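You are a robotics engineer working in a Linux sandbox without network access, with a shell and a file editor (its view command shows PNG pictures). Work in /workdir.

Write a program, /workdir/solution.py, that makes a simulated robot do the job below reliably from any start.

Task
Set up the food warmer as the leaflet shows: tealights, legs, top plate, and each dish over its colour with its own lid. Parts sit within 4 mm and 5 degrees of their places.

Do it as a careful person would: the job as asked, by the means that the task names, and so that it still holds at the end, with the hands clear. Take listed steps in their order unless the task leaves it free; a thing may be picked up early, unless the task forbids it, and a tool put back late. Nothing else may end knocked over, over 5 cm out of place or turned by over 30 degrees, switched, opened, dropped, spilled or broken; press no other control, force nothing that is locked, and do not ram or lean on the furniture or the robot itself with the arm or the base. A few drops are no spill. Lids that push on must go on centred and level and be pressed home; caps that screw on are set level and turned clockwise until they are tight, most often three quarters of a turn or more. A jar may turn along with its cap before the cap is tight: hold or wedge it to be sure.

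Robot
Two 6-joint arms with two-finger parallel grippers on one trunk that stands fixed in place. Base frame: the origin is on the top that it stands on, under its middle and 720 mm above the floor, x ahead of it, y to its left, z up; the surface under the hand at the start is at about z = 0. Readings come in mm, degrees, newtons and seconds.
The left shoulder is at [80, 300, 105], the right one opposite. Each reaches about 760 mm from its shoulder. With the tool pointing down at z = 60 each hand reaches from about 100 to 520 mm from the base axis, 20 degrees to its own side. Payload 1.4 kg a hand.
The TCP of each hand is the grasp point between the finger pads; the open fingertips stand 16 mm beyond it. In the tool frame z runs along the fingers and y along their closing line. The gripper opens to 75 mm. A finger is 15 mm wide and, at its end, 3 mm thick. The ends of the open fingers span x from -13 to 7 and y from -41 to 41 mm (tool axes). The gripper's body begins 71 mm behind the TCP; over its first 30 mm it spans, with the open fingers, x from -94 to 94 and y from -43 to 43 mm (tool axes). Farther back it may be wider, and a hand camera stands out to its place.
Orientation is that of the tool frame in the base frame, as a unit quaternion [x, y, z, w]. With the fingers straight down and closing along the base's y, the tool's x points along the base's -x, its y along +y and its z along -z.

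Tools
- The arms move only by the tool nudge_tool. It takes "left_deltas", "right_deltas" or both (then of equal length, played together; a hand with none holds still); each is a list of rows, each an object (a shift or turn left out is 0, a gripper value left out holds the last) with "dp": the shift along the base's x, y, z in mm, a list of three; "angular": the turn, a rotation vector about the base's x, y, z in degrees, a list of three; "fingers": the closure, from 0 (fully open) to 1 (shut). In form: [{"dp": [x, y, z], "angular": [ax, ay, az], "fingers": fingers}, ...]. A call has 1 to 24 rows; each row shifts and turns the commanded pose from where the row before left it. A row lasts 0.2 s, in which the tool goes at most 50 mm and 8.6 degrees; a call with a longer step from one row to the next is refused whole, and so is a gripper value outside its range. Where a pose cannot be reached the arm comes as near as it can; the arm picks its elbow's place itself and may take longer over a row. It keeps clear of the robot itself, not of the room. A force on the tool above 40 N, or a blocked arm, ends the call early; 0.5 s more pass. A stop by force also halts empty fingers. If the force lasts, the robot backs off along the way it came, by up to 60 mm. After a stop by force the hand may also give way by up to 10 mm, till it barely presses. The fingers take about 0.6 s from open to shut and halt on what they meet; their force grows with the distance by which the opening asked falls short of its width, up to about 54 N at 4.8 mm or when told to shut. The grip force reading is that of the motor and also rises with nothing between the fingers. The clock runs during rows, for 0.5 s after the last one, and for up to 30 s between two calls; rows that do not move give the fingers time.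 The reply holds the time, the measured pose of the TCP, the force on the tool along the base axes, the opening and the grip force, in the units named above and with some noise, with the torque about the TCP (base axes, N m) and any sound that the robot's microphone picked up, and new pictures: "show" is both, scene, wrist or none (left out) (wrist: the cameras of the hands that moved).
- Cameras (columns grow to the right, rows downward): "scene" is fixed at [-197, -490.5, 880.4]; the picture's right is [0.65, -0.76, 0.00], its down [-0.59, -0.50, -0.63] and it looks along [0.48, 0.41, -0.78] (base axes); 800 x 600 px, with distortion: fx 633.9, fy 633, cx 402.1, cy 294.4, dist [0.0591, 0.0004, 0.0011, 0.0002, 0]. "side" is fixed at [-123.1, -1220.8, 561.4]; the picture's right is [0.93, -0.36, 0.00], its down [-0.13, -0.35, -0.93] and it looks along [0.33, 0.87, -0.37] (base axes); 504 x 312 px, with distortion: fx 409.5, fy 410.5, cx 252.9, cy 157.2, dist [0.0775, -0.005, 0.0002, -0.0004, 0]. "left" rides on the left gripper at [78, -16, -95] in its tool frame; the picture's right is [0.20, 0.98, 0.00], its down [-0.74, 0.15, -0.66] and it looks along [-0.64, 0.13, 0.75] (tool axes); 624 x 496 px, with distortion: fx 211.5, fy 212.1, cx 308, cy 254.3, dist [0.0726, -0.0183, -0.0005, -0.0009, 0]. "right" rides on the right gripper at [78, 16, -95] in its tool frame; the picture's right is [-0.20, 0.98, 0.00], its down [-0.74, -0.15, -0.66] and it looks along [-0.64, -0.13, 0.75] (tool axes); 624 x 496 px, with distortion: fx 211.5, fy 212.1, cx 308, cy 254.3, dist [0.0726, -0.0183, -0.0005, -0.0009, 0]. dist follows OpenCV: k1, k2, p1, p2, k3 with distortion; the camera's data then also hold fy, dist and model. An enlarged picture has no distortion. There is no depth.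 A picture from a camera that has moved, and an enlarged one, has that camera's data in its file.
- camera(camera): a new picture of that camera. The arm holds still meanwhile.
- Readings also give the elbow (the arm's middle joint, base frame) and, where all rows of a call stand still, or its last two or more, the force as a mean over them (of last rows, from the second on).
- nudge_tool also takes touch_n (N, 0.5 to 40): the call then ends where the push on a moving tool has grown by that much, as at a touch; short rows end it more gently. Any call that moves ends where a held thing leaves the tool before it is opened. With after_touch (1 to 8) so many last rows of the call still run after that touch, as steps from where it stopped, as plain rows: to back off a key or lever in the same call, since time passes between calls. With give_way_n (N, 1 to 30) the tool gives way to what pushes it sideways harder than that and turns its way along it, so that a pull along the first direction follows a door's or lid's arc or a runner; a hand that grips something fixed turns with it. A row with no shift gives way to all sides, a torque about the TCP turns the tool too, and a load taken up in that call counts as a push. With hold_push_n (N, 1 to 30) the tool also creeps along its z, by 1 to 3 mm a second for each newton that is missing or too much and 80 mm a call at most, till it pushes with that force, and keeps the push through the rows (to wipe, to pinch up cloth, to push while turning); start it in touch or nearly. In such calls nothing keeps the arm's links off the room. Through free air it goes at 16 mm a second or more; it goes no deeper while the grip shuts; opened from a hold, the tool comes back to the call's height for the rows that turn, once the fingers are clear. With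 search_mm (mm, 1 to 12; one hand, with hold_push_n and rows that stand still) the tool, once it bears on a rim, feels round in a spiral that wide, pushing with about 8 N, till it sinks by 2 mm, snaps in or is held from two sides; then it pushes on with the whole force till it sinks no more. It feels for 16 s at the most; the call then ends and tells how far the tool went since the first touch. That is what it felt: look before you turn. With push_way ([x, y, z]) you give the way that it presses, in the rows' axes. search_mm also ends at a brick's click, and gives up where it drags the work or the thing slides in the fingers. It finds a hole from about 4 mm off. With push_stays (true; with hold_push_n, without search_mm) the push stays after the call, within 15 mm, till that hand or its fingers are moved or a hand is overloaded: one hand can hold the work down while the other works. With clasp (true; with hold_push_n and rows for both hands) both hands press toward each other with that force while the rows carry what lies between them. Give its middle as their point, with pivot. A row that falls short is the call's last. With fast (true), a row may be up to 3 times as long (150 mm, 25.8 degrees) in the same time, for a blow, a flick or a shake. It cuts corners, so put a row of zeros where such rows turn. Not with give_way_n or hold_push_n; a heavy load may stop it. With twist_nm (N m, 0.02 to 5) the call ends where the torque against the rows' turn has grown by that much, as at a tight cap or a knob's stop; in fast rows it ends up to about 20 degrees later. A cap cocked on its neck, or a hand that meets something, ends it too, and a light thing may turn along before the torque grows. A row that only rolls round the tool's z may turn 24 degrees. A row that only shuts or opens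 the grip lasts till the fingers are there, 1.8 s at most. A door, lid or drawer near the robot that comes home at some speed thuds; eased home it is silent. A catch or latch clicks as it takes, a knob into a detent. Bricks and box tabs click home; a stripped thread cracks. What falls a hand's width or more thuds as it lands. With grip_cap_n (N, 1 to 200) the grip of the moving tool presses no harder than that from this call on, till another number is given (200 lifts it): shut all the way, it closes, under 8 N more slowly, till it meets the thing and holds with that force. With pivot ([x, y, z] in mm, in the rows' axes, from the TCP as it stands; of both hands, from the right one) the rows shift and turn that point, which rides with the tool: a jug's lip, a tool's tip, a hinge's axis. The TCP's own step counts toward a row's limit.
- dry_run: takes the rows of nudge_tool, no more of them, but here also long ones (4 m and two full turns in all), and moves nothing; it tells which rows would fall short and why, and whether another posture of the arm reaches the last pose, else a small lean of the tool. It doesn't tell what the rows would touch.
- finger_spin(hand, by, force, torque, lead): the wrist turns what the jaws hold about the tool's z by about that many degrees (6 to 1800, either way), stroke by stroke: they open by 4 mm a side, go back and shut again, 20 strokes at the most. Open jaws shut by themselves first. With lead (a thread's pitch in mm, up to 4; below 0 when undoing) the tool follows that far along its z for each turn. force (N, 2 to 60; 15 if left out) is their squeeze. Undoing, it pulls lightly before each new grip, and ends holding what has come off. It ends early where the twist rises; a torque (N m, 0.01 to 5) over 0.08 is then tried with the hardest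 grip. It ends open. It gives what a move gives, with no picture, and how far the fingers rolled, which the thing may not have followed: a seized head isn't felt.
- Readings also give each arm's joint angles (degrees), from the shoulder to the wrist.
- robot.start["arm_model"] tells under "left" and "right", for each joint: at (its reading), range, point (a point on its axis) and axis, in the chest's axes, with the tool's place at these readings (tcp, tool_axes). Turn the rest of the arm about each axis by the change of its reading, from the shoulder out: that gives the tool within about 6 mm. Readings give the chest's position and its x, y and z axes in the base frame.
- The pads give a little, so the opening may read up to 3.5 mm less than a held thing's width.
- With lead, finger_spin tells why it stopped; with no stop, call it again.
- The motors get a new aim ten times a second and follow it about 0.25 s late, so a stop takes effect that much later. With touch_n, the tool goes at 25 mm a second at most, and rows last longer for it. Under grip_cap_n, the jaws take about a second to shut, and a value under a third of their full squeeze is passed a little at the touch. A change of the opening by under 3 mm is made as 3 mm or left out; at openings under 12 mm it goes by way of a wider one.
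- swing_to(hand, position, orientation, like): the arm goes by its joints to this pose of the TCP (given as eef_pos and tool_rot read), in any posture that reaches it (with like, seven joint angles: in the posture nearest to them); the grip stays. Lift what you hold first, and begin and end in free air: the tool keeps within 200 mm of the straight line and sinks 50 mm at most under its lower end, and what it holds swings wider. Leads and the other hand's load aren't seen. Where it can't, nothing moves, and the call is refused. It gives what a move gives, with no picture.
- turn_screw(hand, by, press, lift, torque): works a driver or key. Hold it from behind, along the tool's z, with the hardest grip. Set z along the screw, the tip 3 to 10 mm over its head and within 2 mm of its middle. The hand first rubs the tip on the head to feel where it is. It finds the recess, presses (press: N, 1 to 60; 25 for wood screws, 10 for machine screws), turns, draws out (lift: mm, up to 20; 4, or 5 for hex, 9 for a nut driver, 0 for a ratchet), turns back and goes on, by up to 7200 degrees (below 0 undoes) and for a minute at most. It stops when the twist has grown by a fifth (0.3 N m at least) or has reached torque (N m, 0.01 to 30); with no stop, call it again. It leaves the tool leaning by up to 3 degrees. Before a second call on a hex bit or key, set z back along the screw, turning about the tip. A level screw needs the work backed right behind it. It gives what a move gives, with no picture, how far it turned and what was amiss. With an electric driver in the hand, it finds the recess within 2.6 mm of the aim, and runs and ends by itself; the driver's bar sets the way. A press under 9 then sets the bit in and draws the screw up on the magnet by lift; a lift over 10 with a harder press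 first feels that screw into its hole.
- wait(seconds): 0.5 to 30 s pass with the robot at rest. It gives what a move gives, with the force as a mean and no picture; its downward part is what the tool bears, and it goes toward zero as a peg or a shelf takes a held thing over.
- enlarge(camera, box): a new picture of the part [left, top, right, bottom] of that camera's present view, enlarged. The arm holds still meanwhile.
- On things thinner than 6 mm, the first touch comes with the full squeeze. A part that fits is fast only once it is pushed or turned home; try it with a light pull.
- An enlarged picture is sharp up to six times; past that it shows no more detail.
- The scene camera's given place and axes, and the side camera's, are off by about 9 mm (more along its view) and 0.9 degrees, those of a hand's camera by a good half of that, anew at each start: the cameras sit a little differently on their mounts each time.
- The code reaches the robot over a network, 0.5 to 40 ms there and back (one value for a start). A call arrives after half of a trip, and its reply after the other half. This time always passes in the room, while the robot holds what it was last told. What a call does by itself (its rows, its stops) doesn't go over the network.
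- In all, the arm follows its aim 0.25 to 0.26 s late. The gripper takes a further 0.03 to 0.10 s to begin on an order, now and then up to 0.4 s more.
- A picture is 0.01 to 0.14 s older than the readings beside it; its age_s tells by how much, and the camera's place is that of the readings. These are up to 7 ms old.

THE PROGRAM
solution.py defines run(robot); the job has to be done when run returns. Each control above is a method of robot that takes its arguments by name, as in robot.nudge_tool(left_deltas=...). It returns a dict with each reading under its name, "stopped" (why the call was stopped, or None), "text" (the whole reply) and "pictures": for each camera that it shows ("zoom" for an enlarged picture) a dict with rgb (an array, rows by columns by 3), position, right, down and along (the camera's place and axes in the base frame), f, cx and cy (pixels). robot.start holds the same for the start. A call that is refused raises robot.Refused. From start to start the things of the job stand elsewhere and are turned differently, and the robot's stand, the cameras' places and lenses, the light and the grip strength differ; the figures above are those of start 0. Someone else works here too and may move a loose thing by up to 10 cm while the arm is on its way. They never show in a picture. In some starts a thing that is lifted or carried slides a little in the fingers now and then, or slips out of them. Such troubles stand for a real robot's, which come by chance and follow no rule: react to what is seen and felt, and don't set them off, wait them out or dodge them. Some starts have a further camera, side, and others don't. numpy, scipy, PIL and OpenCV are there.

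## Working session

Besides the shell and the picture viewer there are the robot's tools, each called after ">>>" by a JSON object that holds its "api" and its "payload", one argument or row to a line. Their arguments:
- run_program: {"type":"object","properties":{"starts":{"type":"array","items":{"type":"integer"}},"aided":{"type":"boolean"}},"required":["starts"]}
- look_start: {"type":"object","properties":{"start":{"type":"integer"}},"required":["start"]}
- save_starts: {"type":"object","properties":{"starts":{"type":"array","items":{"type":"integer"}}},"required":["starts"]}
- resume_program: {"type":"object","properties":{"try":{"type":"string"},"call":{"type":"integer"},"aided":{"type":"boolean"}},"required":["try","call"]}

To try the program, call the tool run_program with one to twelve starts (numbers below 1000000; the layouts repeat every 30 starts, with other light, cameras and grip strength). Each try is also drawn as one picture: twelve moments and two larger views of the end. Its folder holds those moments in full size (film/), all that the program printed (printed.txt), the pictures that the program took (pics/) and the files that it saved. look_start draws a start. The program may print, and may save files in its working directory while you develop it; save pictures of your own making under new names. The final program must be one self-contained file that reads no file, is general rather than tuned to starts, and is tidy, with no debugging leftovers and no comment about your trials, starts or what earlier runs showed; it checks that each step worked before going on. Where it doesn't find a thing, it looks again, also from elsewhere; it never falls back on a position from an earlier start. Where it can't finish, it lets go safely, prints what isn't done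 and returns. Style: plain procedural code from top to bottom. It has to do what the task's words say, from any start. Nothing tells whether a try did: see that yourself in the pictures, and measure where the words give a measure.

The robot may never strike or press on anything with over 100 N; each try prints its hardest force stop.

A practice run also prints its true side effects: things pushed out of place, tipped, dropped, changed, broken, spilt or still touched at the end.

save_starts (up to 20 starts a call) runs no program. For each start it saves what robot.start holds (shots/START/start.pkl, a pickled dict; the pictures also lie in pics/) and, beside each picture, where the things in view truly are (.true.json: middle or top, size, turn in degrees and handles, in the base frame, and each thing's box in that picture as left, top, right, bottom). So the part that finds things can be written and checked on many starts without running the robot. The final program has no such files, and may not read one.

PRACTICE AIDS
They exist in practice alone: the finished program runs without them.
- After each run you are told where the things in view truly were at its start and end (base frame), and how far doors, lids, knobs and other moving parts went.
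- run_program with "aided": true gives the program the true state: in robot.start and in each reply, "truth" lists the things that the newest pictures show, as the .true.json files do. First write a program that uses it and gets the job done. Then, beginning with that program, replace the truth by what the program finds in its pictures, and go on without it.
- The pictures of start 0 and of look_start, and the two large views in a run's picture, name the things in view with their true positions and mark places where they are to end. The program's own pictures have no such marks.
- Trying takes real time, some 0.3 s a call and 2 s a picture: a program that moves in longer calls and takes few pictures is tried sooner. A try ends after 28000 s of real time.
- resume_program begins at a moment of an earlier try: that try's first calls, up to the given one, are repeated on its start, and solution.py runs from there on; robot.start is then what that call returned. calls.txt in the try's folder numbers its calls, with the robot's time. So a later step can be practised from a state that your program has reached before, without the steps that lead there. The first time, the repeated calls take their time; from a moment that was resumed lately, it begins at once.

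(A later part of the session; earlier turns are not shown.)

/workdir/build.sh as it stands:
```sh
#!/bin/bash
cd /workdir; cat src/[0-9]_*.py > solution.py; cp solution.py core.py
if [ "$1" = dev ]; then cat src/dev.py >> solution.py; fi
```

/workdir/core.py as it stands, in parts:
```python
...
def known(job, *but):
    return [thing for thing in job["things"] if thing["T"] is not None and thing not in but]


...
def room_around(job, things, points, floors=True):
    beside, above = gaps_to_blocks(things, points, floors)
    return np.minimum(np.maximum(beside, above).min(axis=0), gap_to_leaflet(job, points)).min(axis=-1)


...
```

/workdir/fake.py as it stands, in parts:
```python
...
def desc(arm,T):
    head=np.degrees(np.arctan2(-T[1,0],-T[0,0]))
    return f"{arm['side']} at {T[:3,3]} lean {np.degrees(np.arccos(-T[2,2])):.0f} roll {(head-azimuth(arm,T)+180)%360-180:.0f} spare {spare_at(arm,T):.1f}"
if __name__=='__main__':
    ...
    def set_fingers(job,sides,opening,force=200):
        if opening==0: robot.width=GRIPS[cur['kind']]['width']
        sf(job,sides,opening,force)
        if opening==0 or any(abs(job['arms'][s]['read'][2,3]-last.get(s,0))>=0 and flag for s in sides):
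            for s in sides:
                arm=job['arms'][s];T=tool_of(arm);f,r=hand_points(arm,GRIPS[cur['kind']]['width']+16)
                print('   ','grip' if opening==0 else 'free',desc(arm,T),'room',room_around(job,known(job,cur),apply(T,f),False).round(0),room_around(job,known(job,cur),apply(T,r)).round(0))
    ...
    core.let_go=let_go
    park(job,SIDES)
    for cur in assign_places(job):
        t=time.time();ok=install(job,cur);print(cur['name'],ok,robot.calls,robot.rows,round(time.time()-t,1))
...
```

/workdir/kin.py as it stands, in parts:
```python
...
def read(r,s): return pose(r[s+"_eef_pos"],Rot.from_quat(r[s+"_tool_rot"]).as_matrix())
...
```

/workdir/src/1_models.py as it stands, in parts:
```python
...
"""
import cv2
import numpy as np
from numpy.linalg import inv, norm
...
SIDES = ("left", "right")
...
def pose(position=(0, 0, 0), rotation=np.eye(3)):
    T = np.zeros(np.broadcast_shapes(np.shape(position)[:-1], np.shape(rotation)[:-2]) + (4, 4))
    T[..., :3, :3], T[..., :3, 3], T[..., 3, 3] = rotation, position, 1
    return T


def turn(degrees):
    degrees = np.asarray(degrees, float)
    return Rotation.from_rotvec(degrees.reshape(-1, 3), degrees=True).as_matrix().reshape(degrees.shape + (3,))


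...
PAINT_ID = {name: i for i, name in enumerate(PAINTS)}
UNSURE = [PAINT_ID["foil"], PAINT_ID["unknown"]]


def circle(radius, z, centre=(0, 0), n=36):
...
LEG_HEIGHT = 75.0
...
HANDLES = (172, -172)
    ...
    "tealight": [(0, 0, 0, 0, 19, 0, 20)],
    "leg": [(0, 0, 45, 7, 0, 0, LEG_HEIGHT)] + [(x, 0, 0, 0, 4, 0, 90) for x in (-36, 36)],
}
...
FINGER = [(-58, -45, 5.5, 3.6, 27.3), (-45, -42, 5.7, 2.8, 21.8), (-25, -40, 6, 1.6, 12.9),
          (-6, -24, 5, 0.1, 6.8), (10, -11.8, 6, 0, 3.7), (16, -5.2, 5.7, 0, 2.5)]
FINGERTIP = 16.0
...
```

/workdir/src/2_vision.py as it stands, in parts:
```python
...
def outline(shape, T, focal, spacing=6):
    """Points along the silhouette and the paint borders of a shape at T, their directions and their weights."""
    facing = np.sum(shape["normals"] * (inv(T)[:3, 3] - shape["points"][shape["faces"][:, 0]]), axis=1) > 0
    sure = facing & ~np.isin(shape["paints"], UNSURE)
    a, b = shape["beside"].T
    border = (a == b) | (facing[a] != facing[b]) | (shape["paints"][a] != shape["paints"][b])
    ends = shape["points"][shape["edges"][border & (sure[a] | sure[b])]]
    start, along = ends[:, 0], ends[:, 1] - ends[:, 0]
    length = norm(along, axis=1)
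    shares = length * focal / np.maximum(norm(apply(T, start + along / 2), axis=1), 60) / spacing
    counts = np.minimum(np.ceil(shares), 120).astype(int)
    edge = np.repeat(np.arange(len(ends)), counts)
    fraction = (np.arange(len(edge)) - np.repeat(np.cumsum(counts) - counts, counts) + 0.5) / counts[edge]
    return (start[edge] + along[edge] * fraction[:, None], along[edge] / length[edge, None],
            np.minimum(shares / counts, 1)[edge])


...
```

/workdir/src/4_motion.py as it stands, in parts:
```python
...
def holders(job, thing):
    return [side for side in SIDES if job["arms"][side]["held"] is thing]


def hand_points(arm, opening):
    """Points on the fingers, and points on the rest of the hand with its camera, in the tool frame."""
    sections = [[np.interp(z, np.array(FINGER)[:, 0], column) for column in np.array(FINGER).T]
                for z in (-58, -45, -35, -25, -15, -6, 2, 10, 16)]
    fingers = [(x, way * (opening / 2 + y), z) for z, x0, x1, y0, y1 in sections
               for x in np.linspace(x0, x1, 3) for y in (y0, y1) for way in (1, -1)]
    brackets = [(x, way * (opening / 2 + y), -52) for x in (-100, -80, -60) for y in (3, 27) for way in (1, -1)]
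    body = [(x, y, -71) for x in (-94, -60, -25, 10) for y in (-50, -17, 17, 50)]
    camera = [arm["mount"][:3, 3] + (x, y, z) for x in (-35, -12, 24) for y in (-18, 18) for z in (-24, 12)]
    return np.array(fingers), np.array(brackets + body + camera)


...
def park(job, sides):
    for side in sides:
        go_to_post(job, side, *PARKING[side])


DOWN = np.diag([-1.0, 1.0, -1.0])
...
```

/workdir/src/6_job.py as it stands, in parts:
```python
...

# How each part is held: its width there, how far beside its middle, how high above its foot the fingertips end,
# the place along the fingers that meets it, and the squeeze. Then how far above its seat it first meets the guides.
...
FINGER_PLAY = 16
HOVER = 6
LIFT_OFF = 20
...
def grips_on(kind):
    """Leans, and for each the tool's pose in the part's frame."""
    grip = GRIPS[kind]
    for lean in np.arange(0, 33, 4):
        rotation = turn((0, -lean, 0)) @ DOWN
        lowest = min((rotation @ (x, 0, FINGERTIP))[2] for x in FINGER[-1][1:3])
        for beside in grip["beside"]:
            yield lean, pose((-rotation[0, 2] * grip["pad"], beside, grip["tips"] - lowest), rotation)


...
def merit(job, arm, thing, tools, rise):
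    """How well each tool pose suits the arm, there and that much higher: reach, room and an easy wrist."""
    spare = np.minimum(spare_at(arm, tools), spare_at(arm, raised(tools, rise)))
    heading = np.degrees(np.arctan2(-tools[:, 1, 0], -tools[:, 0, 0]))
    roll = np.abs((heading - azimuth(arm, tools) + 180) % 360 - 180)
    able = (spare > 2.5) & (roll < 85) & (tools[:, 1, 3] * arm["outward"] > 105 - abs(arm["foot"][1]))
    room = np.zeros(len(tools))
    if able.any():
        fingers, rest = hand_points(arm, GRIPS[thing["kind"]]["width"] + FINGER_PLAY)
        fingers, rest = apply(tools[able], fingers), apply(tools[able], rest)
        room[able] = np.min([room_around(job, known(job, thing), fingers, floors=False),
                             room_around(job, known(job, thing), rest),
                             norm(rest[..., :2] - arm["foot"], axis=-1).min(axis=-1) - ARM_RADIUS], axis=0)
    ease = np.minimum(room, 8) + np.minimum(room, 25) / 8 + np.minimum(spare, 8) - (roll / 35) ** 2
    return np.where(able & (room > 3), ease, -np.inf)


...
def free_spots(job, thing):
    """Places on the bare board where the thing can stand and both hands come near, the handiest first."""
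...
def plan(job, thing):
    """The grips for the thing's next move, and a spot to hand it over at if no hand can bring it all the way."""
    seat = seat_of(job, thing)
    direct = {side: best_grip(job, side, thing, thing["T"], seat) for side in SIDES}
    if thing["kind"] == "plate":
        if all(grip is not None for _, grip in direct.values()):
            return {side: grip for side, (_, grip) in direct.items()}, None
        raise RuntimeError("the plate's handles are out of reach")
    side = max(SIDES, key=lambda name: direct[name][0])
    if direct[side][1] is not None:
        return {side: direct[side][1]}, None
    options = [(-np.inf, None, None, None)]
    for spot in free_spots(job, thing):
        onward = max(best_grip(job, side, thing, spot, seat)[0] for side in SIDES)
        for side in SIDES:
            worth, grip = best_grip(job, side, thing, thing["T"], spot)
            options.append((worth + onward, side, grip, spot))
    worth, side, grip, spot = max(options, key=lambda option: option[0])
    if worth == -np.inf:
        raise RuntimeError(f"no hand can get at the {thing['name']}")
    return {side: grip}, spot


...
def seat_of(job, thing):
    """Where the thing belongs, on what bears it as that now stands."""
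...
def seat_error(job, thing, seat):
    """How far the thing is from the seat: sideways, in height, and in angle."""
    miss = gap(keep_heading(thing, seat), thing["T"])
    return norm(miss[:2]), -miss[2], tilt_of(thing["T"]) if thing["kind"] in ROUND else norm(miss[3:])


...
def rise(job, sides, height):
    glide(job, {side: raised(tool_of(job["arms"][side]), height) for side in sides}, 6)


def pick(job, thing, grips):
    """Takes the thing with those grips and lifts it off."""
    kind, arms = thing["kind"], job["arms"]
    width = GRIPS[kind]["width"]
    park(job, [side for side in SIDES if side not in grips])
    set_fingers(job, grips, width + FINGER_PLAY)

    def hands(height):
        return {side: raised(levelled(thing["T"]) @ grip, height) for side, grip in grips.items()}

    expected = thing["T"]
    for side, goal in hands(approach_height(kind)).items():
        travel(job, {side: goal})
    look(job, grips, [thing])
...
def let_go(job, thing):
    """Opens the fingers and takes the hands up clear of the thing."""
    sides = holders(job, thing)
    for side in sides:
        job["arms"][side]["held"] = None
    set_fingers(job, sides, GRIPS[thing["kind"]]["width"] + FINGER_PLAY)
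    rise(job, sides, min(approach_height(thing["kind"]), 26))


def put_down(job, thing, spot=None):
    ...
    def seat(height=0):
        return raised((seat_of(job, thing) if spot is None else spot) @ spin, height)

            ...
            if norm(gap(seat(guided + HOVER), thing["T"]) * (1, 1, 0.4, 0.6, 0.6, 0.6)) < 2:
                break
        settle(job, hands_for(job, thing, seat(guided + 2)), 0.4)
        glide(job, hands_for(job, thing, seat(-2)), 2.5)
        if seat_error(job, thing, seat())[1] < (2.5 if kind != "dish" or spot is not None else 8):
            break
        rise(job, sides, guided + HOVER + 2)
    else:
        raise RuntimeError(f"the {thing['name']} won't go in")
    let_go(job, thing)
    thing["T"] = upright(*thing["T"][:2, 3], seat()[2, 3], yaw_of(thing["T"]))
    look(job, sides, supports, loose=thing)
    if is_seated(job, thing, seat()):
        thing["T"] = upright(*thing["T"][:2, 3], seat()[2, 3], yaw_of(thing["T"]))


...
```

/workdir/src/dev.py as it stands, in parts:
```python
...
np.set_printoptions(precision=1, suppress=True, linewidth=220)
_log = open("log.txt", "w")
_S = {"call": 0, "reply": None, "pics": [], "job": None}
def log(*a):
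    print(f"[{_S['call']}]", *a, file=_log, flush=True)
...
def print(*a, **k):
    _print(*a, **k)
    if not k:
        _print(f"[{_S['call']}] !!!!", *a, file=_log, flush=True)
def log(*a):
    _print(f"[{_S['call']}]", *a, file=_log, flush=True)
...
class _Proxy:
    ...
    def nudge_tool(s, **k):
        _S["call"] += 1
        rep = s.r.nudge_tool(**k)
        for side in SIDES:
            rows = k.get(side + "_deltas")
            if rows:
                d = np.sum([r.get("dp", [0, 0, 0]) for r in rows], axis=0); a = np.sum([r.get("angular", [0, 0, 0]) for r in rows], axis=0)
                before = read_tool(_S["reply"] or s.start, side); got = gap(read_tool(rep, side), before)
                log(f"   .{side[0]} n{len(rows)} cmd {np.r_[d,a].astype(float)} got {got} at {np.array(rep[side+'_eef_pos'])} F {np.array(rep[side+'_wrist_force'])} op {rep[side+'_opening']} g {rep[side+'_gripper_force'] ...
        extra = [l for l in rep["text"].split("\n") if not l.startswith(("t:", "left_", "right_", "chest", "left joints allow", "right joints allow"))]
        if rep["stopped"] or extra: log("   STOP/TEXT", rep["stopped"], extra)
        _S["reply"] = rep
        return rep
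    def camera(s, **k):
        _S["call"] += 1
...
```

View /workdir/tmp/c.png

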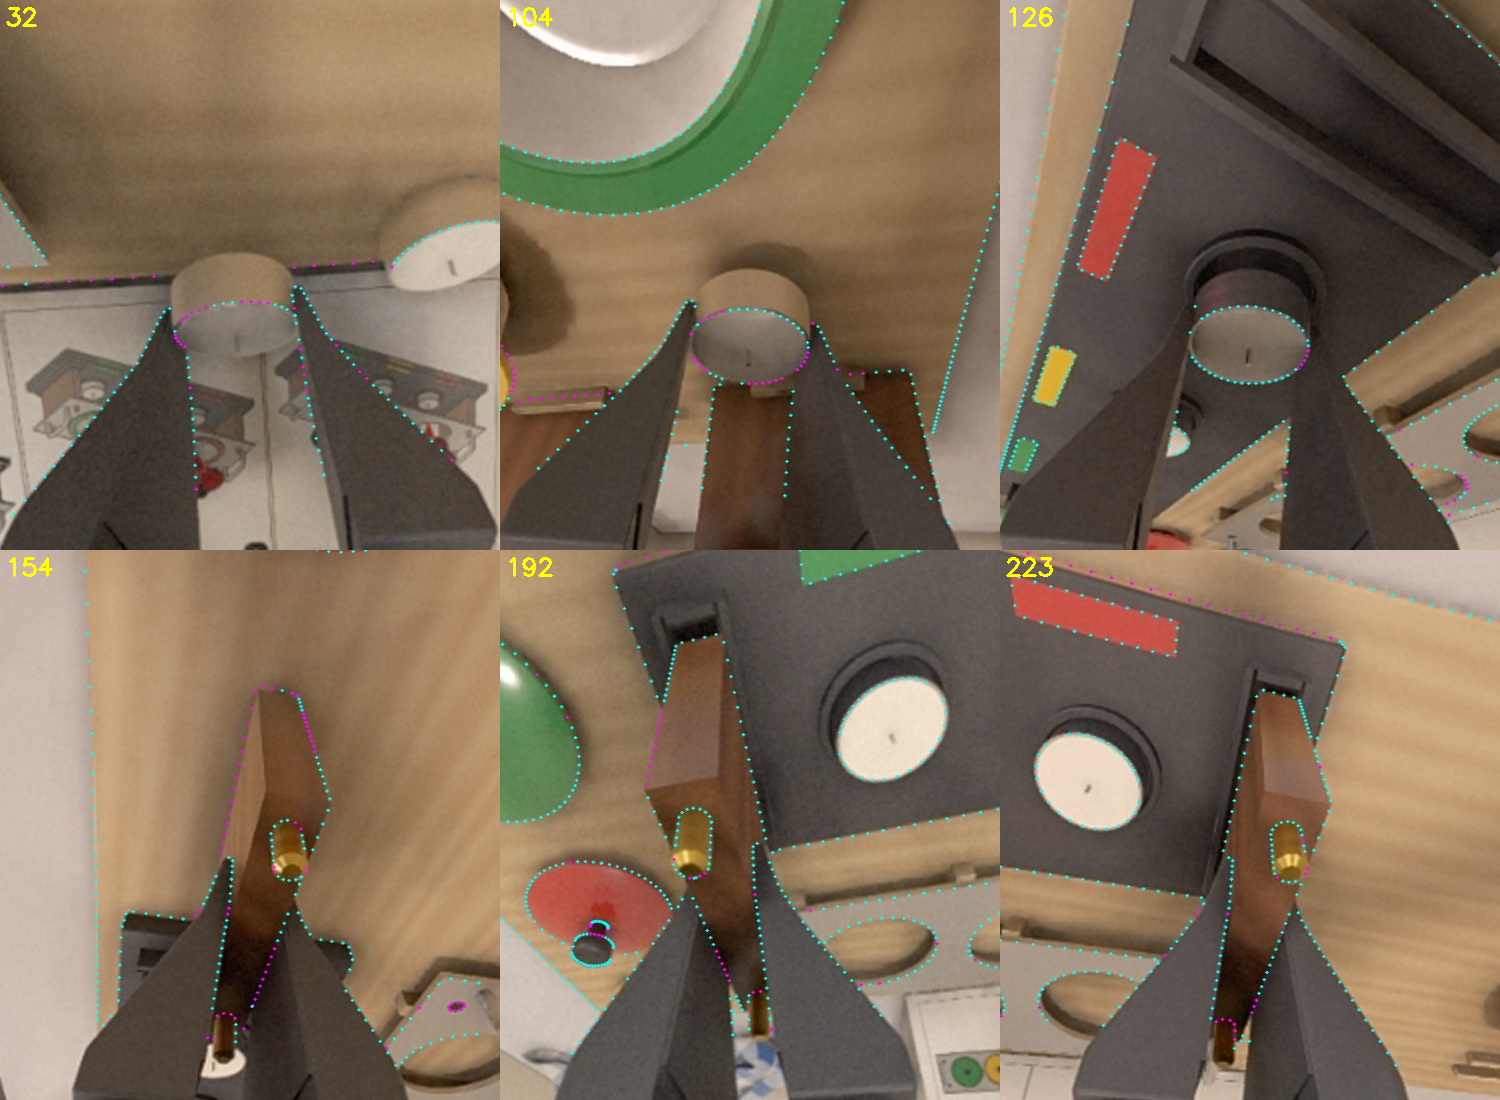

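```bash
cd /workdir && python3 - <<'EOF'
p='src/1_models.py';s=open(p).read()
s=s.replace('''UNSURE = [PAINT_ID["foil"], PAINT_ID["unknown"]]
''','''UNSURE = [PAINT_ID["foil"], PAINT_ID["unknown"]]
GLOSSY = [PAINT_ID["black"], PAINT_ID["walnut"], PAINT_ID["steel"]]
''')
s=s.replace('''    "leg": [(0, 0, 45, 7, 0, 0, LEG_HEIGHT)] + [(x, 0, 0, 0, 4, 0, 90) for x in (-36, 36)],''','''    "leg": [(0, 0, 45, 7, 0, 0, LEG_HEIGHT), (0, 0, 40, 6, 0, 0, 90)],''')
open(p,'w').write(s)
p='src/2_vision.py';s=open(p).read()
s=s.replace('''    facing = np.sum(shape["normals"] * (inv(T)[:3, 3] - shape["points"][shape["faces"][:, 0]]), axis=1) > 0
    sure = facing & ~np.isin(shape["paints"], UNSURE)
''','''    sight, size = inv(T)[:3, 3] - shape["points"][shape["faces"]].mean(axis=1), norm(shape["normals"], axis=1)
    slant = np.sum(shape["normals"] * sight, axis=1) / size / norm(sight, axis=1)
    facing = slant > 0
    mirroring = np.isin(shape["paints"], GLOSSY) & (size > 600) & (slant < 0.22)
    sure = facing & ~np.isin(shape["paints"], UNSURE) & ~mirroring
''')
open(p,'w').write(s)
p='src/4_motion.py';s=open(p).read()
s=s.replace('''np.linspace(x0, x1, 3) for y''','''np.linspace(x0, x1, 4) for y''')
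a=s.index('    brackets = [');b=s.index('    return np.array(fingers)')
s=s[:a]+'''    brackets = [(x, way * (opening / 2 + y), -52) for x in range(-100, -50, 13) for y in (3, 15, 27) for way in (1, -1)]
    body = [(x, y, -71) for x in np.linspace(-94, 10, 8) for y in np.linspace(-50, 50, 8)]
    lens = arm["mount"][:3, 3]
    camera = [lens + (x, y, z) for x in (-12, 0, 12, 24) for y in (-19, -7, 7, 19) for z in (-24, 12)]
    camera += [lens * (share, share, 1) for share in (0.25, 0.4, 0.55, 0.7)]
'''+s[b:]
open(p,'w').write(s)
p='src/6_job.py';s=open(p).read()
a=s.index('# How each part is held');b=s.index('HOVER = 6')
s=s[:a]+'''# How each part is held: its width there, the opening that passes over it, how far beside its middle, how high above
# its foot the fingertips end, the place along the fingers that meets it, and the squeeze. Last, how far above its
# seat it first meets what guides it.
GRIPS = {
    "tealight": {"width": 38, "open": 52, "beside": (0,), "tips": 5.5, "pad": 10, "force": 14, "guided": 5},
    "leg": {"width": 14, "open": 32, "beside": (0,), "tips": 46, "pad": 0, "force": 30, "guided": 12},
    "plate": {"width": 9, "open": 36, "beside": HANDLES, "tips": 18, "pad": 0, "force": 200, "guided": 15},
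    "dish": {"width": 11, "open": 27, "beside": (40.3, -40.3), "tips": 29, "pad": 12, "force": 30, "guided": 34},
    "lid": {"width": 21, "open": 40, "beside": (0,), "tips": 24, "pad": 3, "force": 22, "guided": 8},
}
'''+s[b:]
s=s.replace('''    for lean in np.arange(0, 33, 4):
        rotation = turn((0, -lean, 0)) @ DOWN
        lowest = min((rotation @ (x, 0, FINGERTIP))[2] for x in FINGER[-1][1:3])
        for beside in grip["beside"]:
            yield lean, pose((-rotation[0, 2] * grip["pad"], beside, grip["tips"] - lowest), rotation)
''','''    for lean, cant, beside in product(range(0, 33, 4), range(-18, 19, 6) if kind == "plate" else [0], grip["beside"]):
        rotation = turn((cant, 0, 0)) @ turn((0, -lean, 0)) @ DOWN
        lowest = min((rotation @ (x, 0, FINGERTIP))[2] for x in FINGER[-1][1:3])
        yield np.hypot(lean, cant), pose((-rotation[0, 2] * grip["pad"], beside, grip["tips"] - lowest), rotation)
''')
s=s.replace('GRIPS[thing["kind"]]["width"] + FINGER_PLAY','GRIPS[thing["kind"]]["open"]').replace('width + FINGER_PLAY','GRIPS[kind]["open"]')
s=s.replace('''    sides = holders(job, thing)
    for side in sides:
        job["arms"][side]["held"] = None''','''    sides = holders(job, thing)
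    for side in sides:
        job["arms"][side]["held"] = None''')
s=s.replace('''        raise RuntimeError(f"the {thing['name']} won't go in")
''','''        raise RuntimeError(f"the {thing['name']} won't go in")
    rise(job, sides, max(seat_error(job, thing, seat())[1] + 2, 0))
''')
s=s.replace('''    if direct[side][1] is not None:
        return {side: direct[side][1]}, None
    options = [(-np.inf, None, None, None)]
    for spot in free_spots(job, thing):''','''    options = [(direct[side][0], side, direct[side][1], None)]
    for spot in free_spots(job, thing) if direct[side][0] < 25 else []:''')
s=s.replace('''            options.append((worth + onward, side, grip, spot))''','''            options.append((min(worth, onward) - 3, side, grip, spot))''')
open(p,'w').write(s)
p='src/1_models.py';s=open(p).read()
s=s.replace('import cv2\n','from itertools import product\n\nimport cv2\n')
open(p,'w').write(s)
p='src/dev.py';s=open(p).read()
s=s.replace('''        _S["reply"] = rep
''','''        _S["reply"] = rep
        pickle.dump((_S["call"], k, {a: b for a, b in rep.items() if a not in ("pictures", "text")}), _raw); _raw.flush()
''').replace('''_log = open("log.txt", "w")''','''_log = open("log.txt", "w"); _raw = open("raw.pkl", "wb")''')
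open(p,'w').write(s)
p='fake.py';s=open(p).read()
s=s.replace("GRIPS[cur['kind']]['width']+16","GRIPS[cur['kind']]['open']").replace("np.arccos(-T[2,2])","np.arccos(min(1,-T[2,2]))")
s=s.replace("    park(job,SIDES)\n","""    bg=core.best_grip;pl=core.plan
    def plan(job,t):
        print('    direct',[round(bg(job,s,t,t['T'],seat_of(job,t))[0],1) for s in SIDES]);return pl(job,t)
    core.plan=plan
    park(job,SIDES)
""")
open(p,'w').write(s)
EOF
./build.sh && python3 fake.py
```

```text
    direct [-inf, np.float64(21.9)]
    grip left at [472.4  42.7  30.5] lean 16 roll -46 spare 14.5 room 6.0 8.0
    free left at [238.4  52.2  28.5] lean 16 roll 0 spare 19.4 room 30.0 34.0
    direct [-inf, np.float64(37.1)]
    grip right at [240.   50.   29.5] lean 0 roll -3 spare 20.5 room 29.0 36.0
    free right at [ 241.  -288.    41.5] lean 0 roll 2 spare 14.2 room 15.0 38.0
tealight 1 True 40 295 3.3
    direct [np.float64(24.8), np.float64(20.8)]
    grip left at [473.  112.   29.5] lean 0 roll -66 spare 13.1 room 6.0 11.0
    free left at [210.   80.   27.5] lean 0 roll 2 spare 22.6 room 30.0 46.0
    direct [np.float64(29.7), np.float64(38.0)]
    grip right at [210.   80.   29.5] lean 0 roll 16 spare 18.1 room 24.0 36.0
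    free right at [ 241.  -190.    41.5] lean 0 roll -1 spare 17.3 room 41.0 59.0
tealight 2 True 80 578 3.4
    direct [np.float64(28.4), -inf]
    grip left at [367.6 324.6  30.5] lean 20 roll 1 spare 17.8 room 25.0 11.0
    free left at [240.3 -88.7  42.5] lean 20 roll -13 spare 30.5 room 27.0 52.0
tealight 3 True 99 699 0.7
    direct [-inf, -inf]
    grip left at [441. 215.  70.] lean 0 roll -77 spare 17.2 room 28.0 55.0
    free left at [220.  60.  68.] lean 0 roll -34 spare 24.1 room 49.0 78.0
    direct [-inf, np.float64(31.3)]
    grip right at [220.   60.   70.4] lean 4 roll 24 spare 18.0 room 50.0 80.0
    free right at [ 241.  -348.    82.4] lean 4 roll 15 spare 17.1 room 24.0 78.0
leg 1 True 137 981 2.1
    direct [np.float64(27.8), -inf]
    grip left at [441. 338.  70.] lean 0 roll 84 spare 18.6 room 61.0 66.0
    free left at [241. -32.  82.] lean 0 roll 61 spare 14.7 room 24.0 74.0
leg 2 True 156 1103 0.4
    direct [np.float64(20.4), np.float64(25.5)]
    grip left at [406. -18.  54.] lean 22 roll 46 spare 25.3 room 87.0 9.0
    grip right at [ 406.  -362.    54.5] lean 17 roll 8 spare 31.0 room 26.0 8.0
    free left at [241. -18. 129.] lean 22 roll 64 spare 29.7 room 7.0 67.0
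    free right at [ 241.  -362.   129.5] lean 17 roll 16 spare 14.8 room 5.0 70.0
plate True 174 1270 3.7
    direct [np.float64(31.4), np.float64(31.5)]
    grip right at [248.7 155.6  54. ] lean 16 roll -19 spare 11.4 room 31.0 70.0
    free right at [ 265.5 -124.2  111. ] lean 16 roll 1 spare 23.2 room 44.0 41.0
red dish True 195 1446 1.0
    direct [np.float64(25.4), np.float64(24.6)]
    grip left at [323.8 170.8  53.6] lean 32 roll 2 spare 12.0 room 54.0 50.0
    free left at [ 200.3 -192.2  110.6] lean 32 roll -4 spare 18.9 room 32.0 25.0
yellow dish True 215 1588 0.9
    direct [-inf, -inf]
    grip left at [258.5 353.3  53. ] lean 0 roll 3 spare 17.6 room 212.0 85.0
    free left at [240.2  94.9  51. ] lean 0 roll 19 spare 25.0 room 50.0 21.0
    direct [-inf, np.float64(31.2)]
    grip right at [181.7  72.5  53. ] lean 0 roll 0 spare 15.9 room 68.0 35.0
    free right at [ 270.9 -261.   110. ] lean 0 roll -58 spare 15.6 room 21.0 25.0
green dish True 254 1883 5.2
    direct [-inf, np.float64(34.8)]
    grip right at [ 330.8 -450.    48.4] lean 4 roll 23 spare 27.6 room 42.0 34.0
    free right at [240.9 -92.2 135.4] lean 4 roll -1 spare 13.3 room 14.0 54.0
red lid True 272 1997 0.5
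    direct [-inf, np.float64(33.2)]
    grip right at [ 444.9 -449.8   48.4] lean 4 roll -51 spare 19.9 room 44.0 28.0
    free right at [ 240.8 -190.1  135.4] lean 4 roll -1 spare 13.2 room 14.0 52.0
yellow lid True 290 2119 0.4
    direct [-inf, np.float64(33.6)]
    grip right at [ 216.8 -449.9   48.4] lean 4 roll 8 spare 16.8 room 39.0 24.0
    free right at [ 240.8 -288.   135.4] lean 4 roll -16 spare 11.7 room 14.0 54.0
green lid True 308 2231 0.4
```

```bash
cd /workdir && python3 - <<'EOF'
p='src/6_job.py';s=open(p).read()
s=s.replace('np.min([room_around(job, known(job, thing), fingers, floors=False),','np.min([2 * room_around(job, known(job, thing), fingers, floors=False),')
s=s.replace('direct[side][0] < 25','direct[side][0] < 29').replace('"tips": 18,','"tips": 20,')
open(p,'w').write(s)
EOF
./build.sh && python3 fake.py | grep -v direct | cut -c1-100 | sed -n '1,12p;20,34p'; ./build.sh dev
```

```text
    grip left at [472.8  42.1  30.3] lean 12 roll -52 spare 10.4 room 6.0 12.0
    free left at [238.8  51.7  28.3] lean 12 roll 0 spare 21.6 room 27.0 42.0
    grip right at [240.   50.   29.5] lean 0 roll -3 spare 20.5 room 29.0 36.0
    free right at [ 241.  -288.    41.5] lean 0 roll -16 spare 14.0 room 14.0 43.0
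tealight 1 True 40 297 2.9
    grip left at [473.  112.   29.5] lean 0 roll -72 spare 14.1 room 6.0 15.0
    free left at [240.   50.   27.5] lean 0 roll 0 spare 28.2 room 19.0 34.0
    grip right at [240.   50.   29.5] lean 0 roll -3 spare 20.5 room 29.0 36.0
    free right at [ 241.  -190.    41.5] lean 0 roll -1 spare 17.3 room 41.0 60.0
tealight 2 True 78 573 2.8
    grip left at [367.6 324.6  30.5] lean 20 roll 1 spare 17.8 room 25.0 11.0
    free left at [239.6 -88.9  42.5] lean 20 roll -1 spare 30.7 room 21.0 52.0
    free left at [241. -32.  82.] lean 0 roll 61 spare 14.7 room 24.0 74.0
leg 2 True 154 1098 1.4
    grip left at [406. -18.  56.] lean 22 roll 46 spare 25.1 room 88.0 9.0
    grip right at [ 406.  -362.    56.6] lean 8 roll 10 spare 31.2 room 29.0 13.0
    free left at [241. -18. 131.] lean 22 roll 64 spare 29.9 room 9.0 69.0
    free right at [ 241.  -362.   131.6] lean 8 roll 19 spare 15.6 room 3.0 80.0
plate True 172 1263 3.0
    grip right at [248.7 155.6  54. ] lean 16 roll -19 spare 11.4 room 31.0 70.0
    free right at [ 265.5 -124.2  111. ] lean 16 roll 1 spare 23.2 room 44.0 41.0
red dish True 193 1439 1.0
    grip left at [354.4 244.4  53. ] lean 0 roll -1 spare 26.3 room 47.0 78.0
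    free left at [240.2  94.9  51. ] lean 0 roll 19 spare 25.0 room 50.0 21.0
    grip right at [181.4  71.7  53.4] lean 4 roll 0 spare 22.1 room 63.0 29.0
    free right at [ 207.9 -167.   110.4] lean 4 roll 12 spare 18.3 room 13.0 42.0
yellow dish True 231 1710 5.1
```

>>> {"api": "run_program", "payload": {
  "starts": [0,2],
  "aided": true
}}

```text
start 0: the program ran to its end; ended at 400 s after 343 calls; force stops 0; side effects: warmer light is still touched; picture: runs/008_start0/film.png
truly, at the start (base frame, mm): warmer leg middle [441.0, 215.0, 53.0], turned 0.0 degrees; warmer leg middle [441.0, 338.0, 53.0], turned 0.0 degrees; top plate middle [406.0, -190.0, 40.0], turned -90.0 degrees; tealight middle [473.0, 40.0, 16.0], turned -90.0 degrees; red dish middle [221.0, 185.0, 27.0], turned -90.0 degrees; red dish lid middle [331.0, -450.0, 29.0], turned -90.0 degrees; tealight middle [473.0, 112.0, 16.0], turned -90.0 degrees; yellow dish middle [346.0, 205.0, 27.0], turned -90.0 degrees; yellow dish lid middle [445.0, -450.0, 29.0], turned -90.0 degrees; tealight middle [371.0, 325.0, 16.0], turned -90.0 degrees; green dish middle [271.0, 315.0, 27.0], turned -90.0 degrees; green dish lid middle [217.0, -450.0, 29.0], turned -90.0 degrees; warmer base middle [241.0, -190.0, 21.0], turned -90.0 degrees; warmer parts board middle [331.0, -60.0, 10.0], turned -90.0 degrees; blue drying cloth middle [602.0, -497.0, 22.0], its own corners [[544.0, -388.0, 1.0], [603.0, -503.0, 1.0], [513.0, -625.0, 13.0], [666.0, -511.0, 1.0]], 18% lying open; food warmer leaflet middle [601.0, -48.0, 133.0], turned -90.0 degrees
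truly, at the end (base frame, mm): warmer leg middle [441.0, 215.0, 53.0], turned 0.0 degrees; warmer leg middle [441.0, 338.0, 53.0], turned 0.0 degrees; top plate middle [406.0, -190.0, 40.0], turned -90.0 degrees; tealight middle [210.0, -429.0, 150.0], turned -171.0 degrees; red dish middle [221.0, 185.0, 27.0], turned -90.0 degrees; red dish lid middle [331.0, -450.0, 29.0], turned -90.0 degrees; tealight middle [473.0, 112.0, 16.0], turned -90.0 degrees; yellow dish middle [346.0, 205.0, 27.0], turned -90.0 degrees; yellow dish lid middle [445.0, -450.0, 29.0], turned -90.0 degrees; tealight middle [371.0, 325.0, 16.0], turned -90.0 degrees; green dish middle [271.0, 315.0, 27.0], turned -90.0 degrees; green dish lid middle [217.0, -450.0, 29.0], turned -90.0 degrees; warmer base middle [241.0, -190.0, 21.0], turned -90.0 degrees; warmer parts board middle [331.0, -60.0, 10.0], turned -90.0 degrees; blue drying cloth middle [602.0, -497.0, 22.0], its own corners [[544.0, -388.0, 1.0], [603.0, -503.0, 1.0], [513.0, -625.0, 13.0], [666.0, -511.0, 1.0]], 18% lying open
tealight 3: the tealight 3 isn't where it was
tealight 3: the tealight 3 won't go in
tealight 3: the tealight 3 won't go in
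tealight 3: the tealight 3 won't go in
tealight 3: the tealight 3 won't go in
tealight 3: the tealight 3 won't go in
tealight 3: the tealight 3 won't go in
Not done: tealight 3, tealight 2, tealight 1, leg 1, leg 2, plate, red dish, yellow dish, green dish, red lid, yellow lid, green lid

start 2: the program ran to its end; ended at 423 s after 366 calls; force stops 0; side effects: warmer light is still touched; picture: runs/008_start2/film.png
truly, at the start (base frame, mm): warmer leg middle [441.0, 215.0, 53.0], turned 0.0 degrees; warmer leg middle [441.0, 338.0, 53.0], turned 0.0 degrees; top plate middle [406.0, -190.0, 40.0], turned -90.0 degrees; tealight middle [473.0, 40.0, 16.0], turned -90.0 degrees; red dish middle [221.0, 185.0, 27.0], turned -90.0 degrees; red dish lid middle [331.0, -450.0, 29.0], turned -90.0 degrees; tealight middle [473.0, 112.0, 16.0], turned -90.0 degrees; yellow dish middle [346.0, 205.0, 27.0], turned -90.0 degrees; yellow dish lid middle [445.0, -450.0, 29.0], turned -90.0 degrees; tealight middle [371.0, 325.0, 16.0], turned -90.0 degrees; green dish middle [271.0, 315.0, 27.0], turned -90.0 degrees; green dish lid middle [217.0, -450.0, 29.0], turned -90.0 degrees; warmer base middle [241.0, -190.0, 21.0], turned -90.0 degrees; warmer parts board middle [331.0, -60.0, 10.0], turned -90.0 degrees; blue drying cloth middle [602.0, -497.0, 22.0], its own corners [[544.0, -388.0, 1.0], [603.0, -503.0, 1.0], [513.0, -625.0, 13.0], [666.0, -511.0, 1.0]], 18% lying open; food warmer leaflet middle [599.0, -60.0, 133.0], turned -90.0 degrees
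truly, at the end (base frame, mm): warmer leg middle [441.0, 215.0, 53.0], turned 0.0 degrees; warmer leg middle [441.0, 338.0, 53.0], turned 0.0 degrees; top plate middle [406.0, -190.0, 40.0], turned -90.0 degrees; tealight middle [219.0, -424.0, 152.0], turned -161.0 degrees; red dish middle [221.0, 185.0, 27.0], turned -90.0 degrees; red dish lid middle [331.0, -450.0, 29.0], turned -90.0 degrees; tealight middle [473.0, 112.0, 16.0], turned -90.0 degrees; yellow dish middle [346.0, 205.0, 27.0], turned -90.0 degrees; yellow dish lid middle [445.0, -450.0, 29.0], turned -90.0 degrees; tealight middle [371.0, 325.0, 16.0], turned -90.0 degrees; green dish middle [271.0, 315.0, 27.0], turned -90.0 degrees; green dish lid middle [217.0, -450.0, 29.0], turned -90.0 degrees; warmer base middle [241.0, -190.0, 21.0], turned -90.0 degrees; warmer parts board middle [331.0, -60.0, 10.0], turned -90.0 degrees; blue drying cloth middle [602.0, -497.0, 22.0], its own corners [[544.0, -388.0, 1.0], [603.0, -503.0, 1.0], [513.0, -625.0, 13.0], [666.0, -511.0, 1.0]], 18% lying open
tealight 2: the tealight 2 isn't where it was
tealight 2: the tealight 2 won't go in
tealight 2: the tealight 2 won't go in
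tealight 2: the tealight 2 won't go in
tealight 2: the tealight 2 won't go in
tealight 2: the tealight 2 won't go in
tealight 2: the tealight 2 won't go in
Not done: tealight 2, tealight 3, tealight 1, leg 2, leg 1, plate, red dish, yellow dish, green dish, red lid, yellow lid, green lid
```

```bash
cd /workdir && cat > lg.sh <<'EOF'
#!/bin/bash
# lg.sh run from to [grep]
f=$(ls -d runs/$1*)/log.txt
awk -v a=$2 -v b=$3 '{n=substr($1,2)+0; if(n>=a&&n<=b) print}' $f | grep -E "${4:-.}" | grep -v "SETTLE " | sed -E 's/ +/ /g; s/\[ /[/g; s/ cpu.*//; s/ t [0-9.]+$//; s/-0\. /0 /g; s/\. / /g; s/\.\]/]/g' | cut -c1-${5:-190}
EOF
chmod +x lg.sh; ./lg.sh 008_start0 40 90 | head -75
```

```text
[40] .l n5 cmd [0.2 -0.1 20 0 0 0 ] got [0.2 -0.4 20.5 -0.1 -0.2 0 ] at [473.6 40.5 54.5] F [-1.2 1.3 -0.3] op 36.9 g 12.0
[41] locate cam change [-0.2 -0.2 0 0 -0.1 0 ] board:32/0.75 base:33/0.91 plate:36/0.91 tealight2:27/0.79
[41] refit tealight 3 slack 1 support 0.11 change [0.9 0.3 0.1 -0.2 0.5 0 ]
[41] refit tealight 3 slack 3 support 0.34 change [1 -1 2.7 -0.4 1.1 0 ]
[41] refit tealight 3 slack 8 support 0.28 change [-0.4 -0.1 1.9 -5 1.4 -0.3]
[41] look tealight 3 [474.5 41.4 28.5] yaw -0.0 tilt 0.2 change [-0.3 -0.2 0 0 0 0 ] TRUE [474.0, 39.0] foot 32.0 yaw -90.0 tilt 0
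[41] !!!! tealight 3: the tealight 3 isn't where it was
[41] PUT_DOWN tealight 3 spot [220 80 8] yaw 90.0 tilt 0.0
[42] .l n24 cmd [-231.7 28.2 4.7 0.8 1 26.5] got [-231.4 28.5 4.3 0.8 1.6 26.3] at [242.2 69 58.8] F [3.7 -1.4 0.5] op 36.9 g 12.3
[43] .l n4 cmd [-25.3 12.4 -0.1 0.1 0.1 3.5] got [-24.9 11.9 0.3 0.2 0 3.4] at [217.3 80.9 59.1] F [1.3 -0.9 0.4] op 36.9 g 11.9
[44] .l n3 cmd [-0.7 0.4 -15.9 0.1 -0.5 0.2] got [-1.7 0.3 -14.3 -0.2 -0.9 0.5] at [215.6 81.2 44.8] F [0.8 -2.9 0.6] op 36.9 g 11.8
[45] .l n2 cmd [1 0.1 -3.6 0.3 0.4 -0.3] got [0.5 0.2 -3.7 0.3 0.2 -0.5] at [216.1 81.4 41.1] F [-1.4 0.4 -1.5] op 36.9 g 12.3
[45] settled [0.5 -0.1 0.1 0 0.2 0.1]
[46] locate cam change [-1.7 0.8 -1.1 0.5 -0.3 -0.5] board:60/0.88 base:33/1.00 reddish:89/0.69 yellowdish:40/0.84 leg1:4/0.70 tealight2:5/1.00
[46] refit tealight 3 slack 1 support 0.40 change [1.1 -0.8 0.7 1.1 1.3 0 ]
[46] refit tealight 3 slack 3 support 0.80 change [1 -0.1 3.3 -0.9 -0.5 0 ]
[46] refit tealight 3 slack 8 support 0.84 change [0.1 0.9 4.2 -0.3 -0.2 0 ]
[46] look tealight 3 [218.7 80.8 18.4] yaw 29.3 tilt 0.8 change [-0.9 0.7 2.4 -0.6 -0.4 -0.6] TRUE [217.0, 80.0] foot 18.0 yaw -60.0 tilt 1
[47] .l n3 cmd [1.5 -1.1 -6.3 0.6 0.6 0.7] got [0.1 0.3 -7.1 1.1 0.7 0.4] at [216.2 81.7 34 ] F [-0.4 0.5 0.2] op 36.9 g 12.4
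[48] .l n2 cmd [1.4 -1.4 0.8 -0.5 -0.1 0.3] got [2 -1.7 0.5 -0.5 0 0.2] at [218.2 80 34.5] F [-0.7 0.4 0 ] op 36.9 g 12.0
[49] .l n2 cmd [-0.5 0.3 0.3 0 0 0 ] got [-0.1 0 0 0 0 0 ] at [218.1 80 34.5] F [-1.1 -0.2 0.4] op 36.9 g 12.3
[50] .l n2 cmd [-0.4 0.3 0.3 0 0 0 ] got [0 0 0 0 0 0] at [218.1 80 34.5] F [0.4 -1.9 0.5] op 36.9 g 12.0
[51] .l n2 cmd [-0.4 0.3 0.3 0 0 0 ] got [0 0 0 0 0 0] at [218.1 80 34.5] F [0.1 -1.1 -0.2] op 36.9 g 11.7
[52] .l n2 cmd [-0.4 0.3 0.3 0 0 0 ] got [-0.1 0.2 0 0 0 0 ] at [218 80.2 34.5] F [-0.4 0 -0.2] op 36.9 g 12.6
[52] settled [-0.4 0.1 0.3 0 -0.2 0 ]
[53] .l n4 cmd [-0.4 0.1 -5.7 0 -0.2 0 ] got [-0.4 0 -3.9 -0.2 -0.2 0 ] at [217.6 80.2 30.6] F [0.1 0.2 1.1] op 36.9 g 11.8
[54] .l n2 cmd [0 0 1.8 0 0 0 ] got [0.3 0.2 0.1 0 0 0 ] at [217.9 80.4 30.7] F [0.2 -0.3 1 ] op 36.9 g 12.0
[54] LET_GO tealight 3 [220.3 80 7.9] yaw 30.0 tilt 0.2 left at [219.1 81.6 30 ] lean 11 roll -0
[55] .l n3 cmd [0 0 0 0 0 0] got [-0.2 -0.1 0 0 0 0.1] at [217.7 80.3 30.7] F [-0.9 0 0.5] op 51.9 g 0.0
[56] .l n6 cmd [0 0.1 24.5 0 0 0 ] got [-0.4 0.8 23.1 0.2 0.2 0.1] at [217.3 81.1 53.8] F [-0.8 0.5 -1.4] op 51.9 g 0.1
[57] locate cam change [-0.3 0 0.2 0 -0.2 0.1] board:62/0.97 base:42/1.00 plate:6/0.83 reddish:80/0.72 yellowdish:44/0.80 leg1:5/0.84 tealight2:5/1.00
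[57] refit tealight 3 slack 1 support 1.00 change [-0.1 0.7 0 0 0 0 ]
[57] look tealight 3 [220.2 80.8 8 ] yaw 30.0 tilt 0.0 change [-0.1 0.7 0 0 0 0 ] TRUE [219.0, 80.0] foot 8.0 yaw -60.0 tilt 0
[57] seated? tealight 3 True [0.8 0 0 ]
[57] PICK tealight 3 right at [220.2 80.8 29.5] lean 0 roll 5
[58] .l n24 cmd [56 210.7 87.5 4.3 8.3 52.4] got [56.9 209.1 87.3 4.5 8.6 52.2] at [274.2 290.2 141.1] F [-2.4 -0.4 -2.1] op 51.9 g 0.1
[59] .l n6 cmd [-14.7 39.9 19 -0.1 2.1 11.4] got [-14.6 39.9 20.3 -0.1 2.1 11.3] at [259.6 330.1 161.4] F [2.9 -0.6 1.2] op 51.9 g 0.0
[60] .r n3 cmd [0 0 0 0 0 0] got [-0.6 -0.4 0.3 0 0 -0.3] at [211.9 -425.4 159.4] F [1 -0.3 0.5] op 51.9 g 0.0
[61] .r n24 cmd [145.3 201.9 -54.5 0.4 0 57.2] got [144.7 201.3 -54.1 0.5 0 57.1] at [356.6 -224.1 105.3] F [2 -0.4 0.4] op 51.9 g 0.1
[62] .r n23 cmd [-132.1 299.7 -48.1 0.3 0.1 54.7] got [-131.9 300.3 -48.7 0.5 -0.3 54.8] at [224.7 76.2 56.6] F [0 -1.3 0.6] op 51.9 g 0.1
[63] .r n2 cmd [0.4 -0.1 -3.8 -0.4 0.2 -0.1] got [0.4 -0.3 -3.7 -0.8 0.3 -0.2] at [225.1 75.9 52.9] F [-2 -2.7 -0.6] op 51.9 g 0.0
[64] locate cam change [3 -1 -1.6 0.3 0.1 0 ] board:35/1.00 base:7/1.00 plate:8/1.00 reddish:14/0.66 tealight2:3/1.00 tealight3:26/1.00
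[64] look tealight 3 [221 80.4 8 ] yaw 30.0 tilt 0.0 change [0.9 -0.4 0 0 0 0 ] TRUE [219.0, 80.0] foot 8.0 yaw -60.0 tilt 0
[65] .r n2 cmd [-2.1 0.8 -4.5 0 0 0 ] got [-1.1 0.5 -3.7 0 0 0.2] at [224 76.4 49.2] F [0.5 0.6 0.2] op 51.9 g 0.0
[65] settled [-1 0.3 -0.8 0.1 -0.5 -0.2]
[66] .r n5 cmd [-1.2 -0.1 -17.3 0.1 -0.5 -0.2] got [-1.7 0.3 -18.5 0 -0.4 0 ] at [222.3 76.7 30.7] F [0.6 0.3 0.8] op 51.9 g 0.0
[67] .r n2 cmd [0.5 -0.4 -0.8 0 0 0 ] got [0.1 0.1 -0.8 0 0 0 ] at [222.4 76.8 29.9] F [0 0.4 0.6] op 51.9 g 0.1
[67] settled [0.4 -0.5 0 0.1 -0.1 -0.2]
[68] .r n3 cmd [0 0 0 0 0 0] got [-0.1 -0.7 -0.7 -0.1 -0.1 -0.2] at [222.3 76.1 29.2] F [0 -1 -0.3] op 36.9 g 12.2
[69] .r n5 cmd [0.2 0.4 20 0 0 0 ] got [0.3 1.1 18 0 0 0 ] at [222.6 77.2 47.2] F [-0.5 -1.1 -1.5] op 36.9 g 12.0
[70] locate cam change [0.7 0 -0.4 0 0 0 ] board:39/1.00 base:5/1.00 plate:5/0.80 reddish:6/0.10
[70] refit tealight 3 slack 1 support 0.98 change [0.7 0.9 0.5 0.1 0 0 ]
[70] look tealight 3 [222.4 82.1 26.3] yaw 29.9 tilt 0.1 change [1.3 0.9 0.2 0.1 0.1 0 ] TRUE [220.0, 81.0] foot 27.0 yaw -60.0 tilt 1
[70] PUT_DOWN tealight 3 seat [243.8 -287.6 22 ] yaw 0.3 tilt 0.0
[71] .r n24 cmd [63.7 -279.6 9.2 -0.2 -0.3 -54.1] got [63.8 -278.3 10.9 -0.4 -0.4 -53.9] at [286.4 -201.1 58.1] F [4.6 2.8 1.2] op 36.9 g 11.9
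[72] .r n11 cmd [-51.2 -83.5 -0.4 -0.1 -0.1 -23.5] got [-51.2 -84.8 0 -0.1 -0.5 -23.5] at [235.2 -285.9 58.1] F [1.6 0.2 -0.2] op 36.9 g 12.6
[73] .r n2 cmd [-0.1 0 -3 0.3 0.2 -0.2] got [-0.9 0 -1.1 0.4 0.2 -0.3] at [234.3 -285.9 57 ] F [-0.1 0.1 0.1] op 36.9 g 12.3
[74] .r n2 cmd [0.8 0 -3.9 0 0 0 ] got [1.9 -0.5 -4.2 0 0 0 ] at [236.2 -286.4 52.8] F [-1.5 0.1 0.1] op 36.9 g 12.2
[75] .r n2 cmd [-1.1 0.5 0.3 0 0 0 ] got [-1.4 0.3 -0.8 0 0.1 -0.1] at [234.8 -286.1 52 ] F [-0.1 0 -1.1] op 36.9 g 12.4
[76] .r n2 cmd [0.3 0.2 1.1 0 0 0 ] got [-0.5 0.1 0.1 -0.1 0.1 0 ] at [234.3 -286 52.1] F [0.4 -0.2 0.1] op 36.9 g 12.5
[77] .r n2 cmd [0.8 0.1 1 0 0 0 ] got [0.4 0 1.2 0 0 0 ] at [234.7 -286 53.3] F [-0.3 -0.5 -0.6] op 36.9 g 12.6
[77] settled [0.4 0.1 -0.2 0.1 -0.2 0.2]
[78] locate cam change [-3.7 0.5 0.8 0 -0.5 0 ] board:51/0.86 base:115/0.98 plate:48/0.92 redlid:17/0.71 greenlid:52/0.68
[78] refit tealight 3 slack 1 support 1.00 change [0.3 0.8 0.4 -0.3 -1.4 0 ]
[78] look base [243.8 -189.8 8 ] yaw 0.3 tilt 0.0 change [0.5 -0.3 0 0 0 0 ] TRUE [241.0, -190.0] foot 8.0 yaw -90.0 tilt 0
[78] look tealight 3 [239.7 -286.4 35.1] yaw -48.0 tilt 1.8 change [-3.7 1.4 2 -0.5 -2 0 ] TRUE [235.0, -286.0] foot 36.0 yaw -137.0 tilt 1
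[79] .r n2 cmd [5.3 -1.6 -2 0.6 1.7 0.2] got [5.7 -1.6 -1.8 0.8 1.5 0.1] at [240.4 -287.6 51.5] F [-1.2 -0.3 -0.9] op 36.9 g 12.3
[80] .r n2 cmd [-0.5 -0.1 -0.2 0 0 0 ] got [0.1 0 0 0 0 0 ] at [240.5 -287.6 51.5] F [-0.4 -0.9 0.3] op 36.9 g 13.0
[81] .r n2 cmd [-0.6 -0.1 -0.2 0 0 0 ] got [0 0 0 0 0 0] at [240.5 -287.6 51.5] F [-0.3 0.1 0.1] op 36.9 g 12.3
[82] .r n2 cmd [-0.6 -0.1 -0.2 0 0 0 ] got [-0.9 -0.6 0 0 0 -0.1] at [239.6 -288.2 51.5] F [1.3 1 -0.6] op 36.9 g 12.6
[83] .r n2 cmd [0.3 0.5 -0.2 0 0 0 ] got [-0.2 0.5 -0.3 0.3 0.3 0.2] at [239.4 -287.7 51.2] F [-0.9 0.6 -0.4] op 36.9 g 13.0
[84] .r n2 cmd [0.6 0 0.1 0 0 0 ] got [0.1 0 0 0 -0.1 0 ] at [239.5 -287.7 51.2] F [0 1.3 -0.7] op 36.9 g 12.7
[84] settled [0.5 0.1 0.1 -0.4 0.1 0 ]
[85] locate cam change [0.4 0.3 -0.2 0 -0.2 0.1] board:44/0.86 base:116/0.98 plate:42/0.97 redlid:16/0.84 greenlid:49/0.68
[85] refit tealight 3 slack 1 support 1.00 change [0.1 0.2 0.2 0.2 -0.5 0 ]
```

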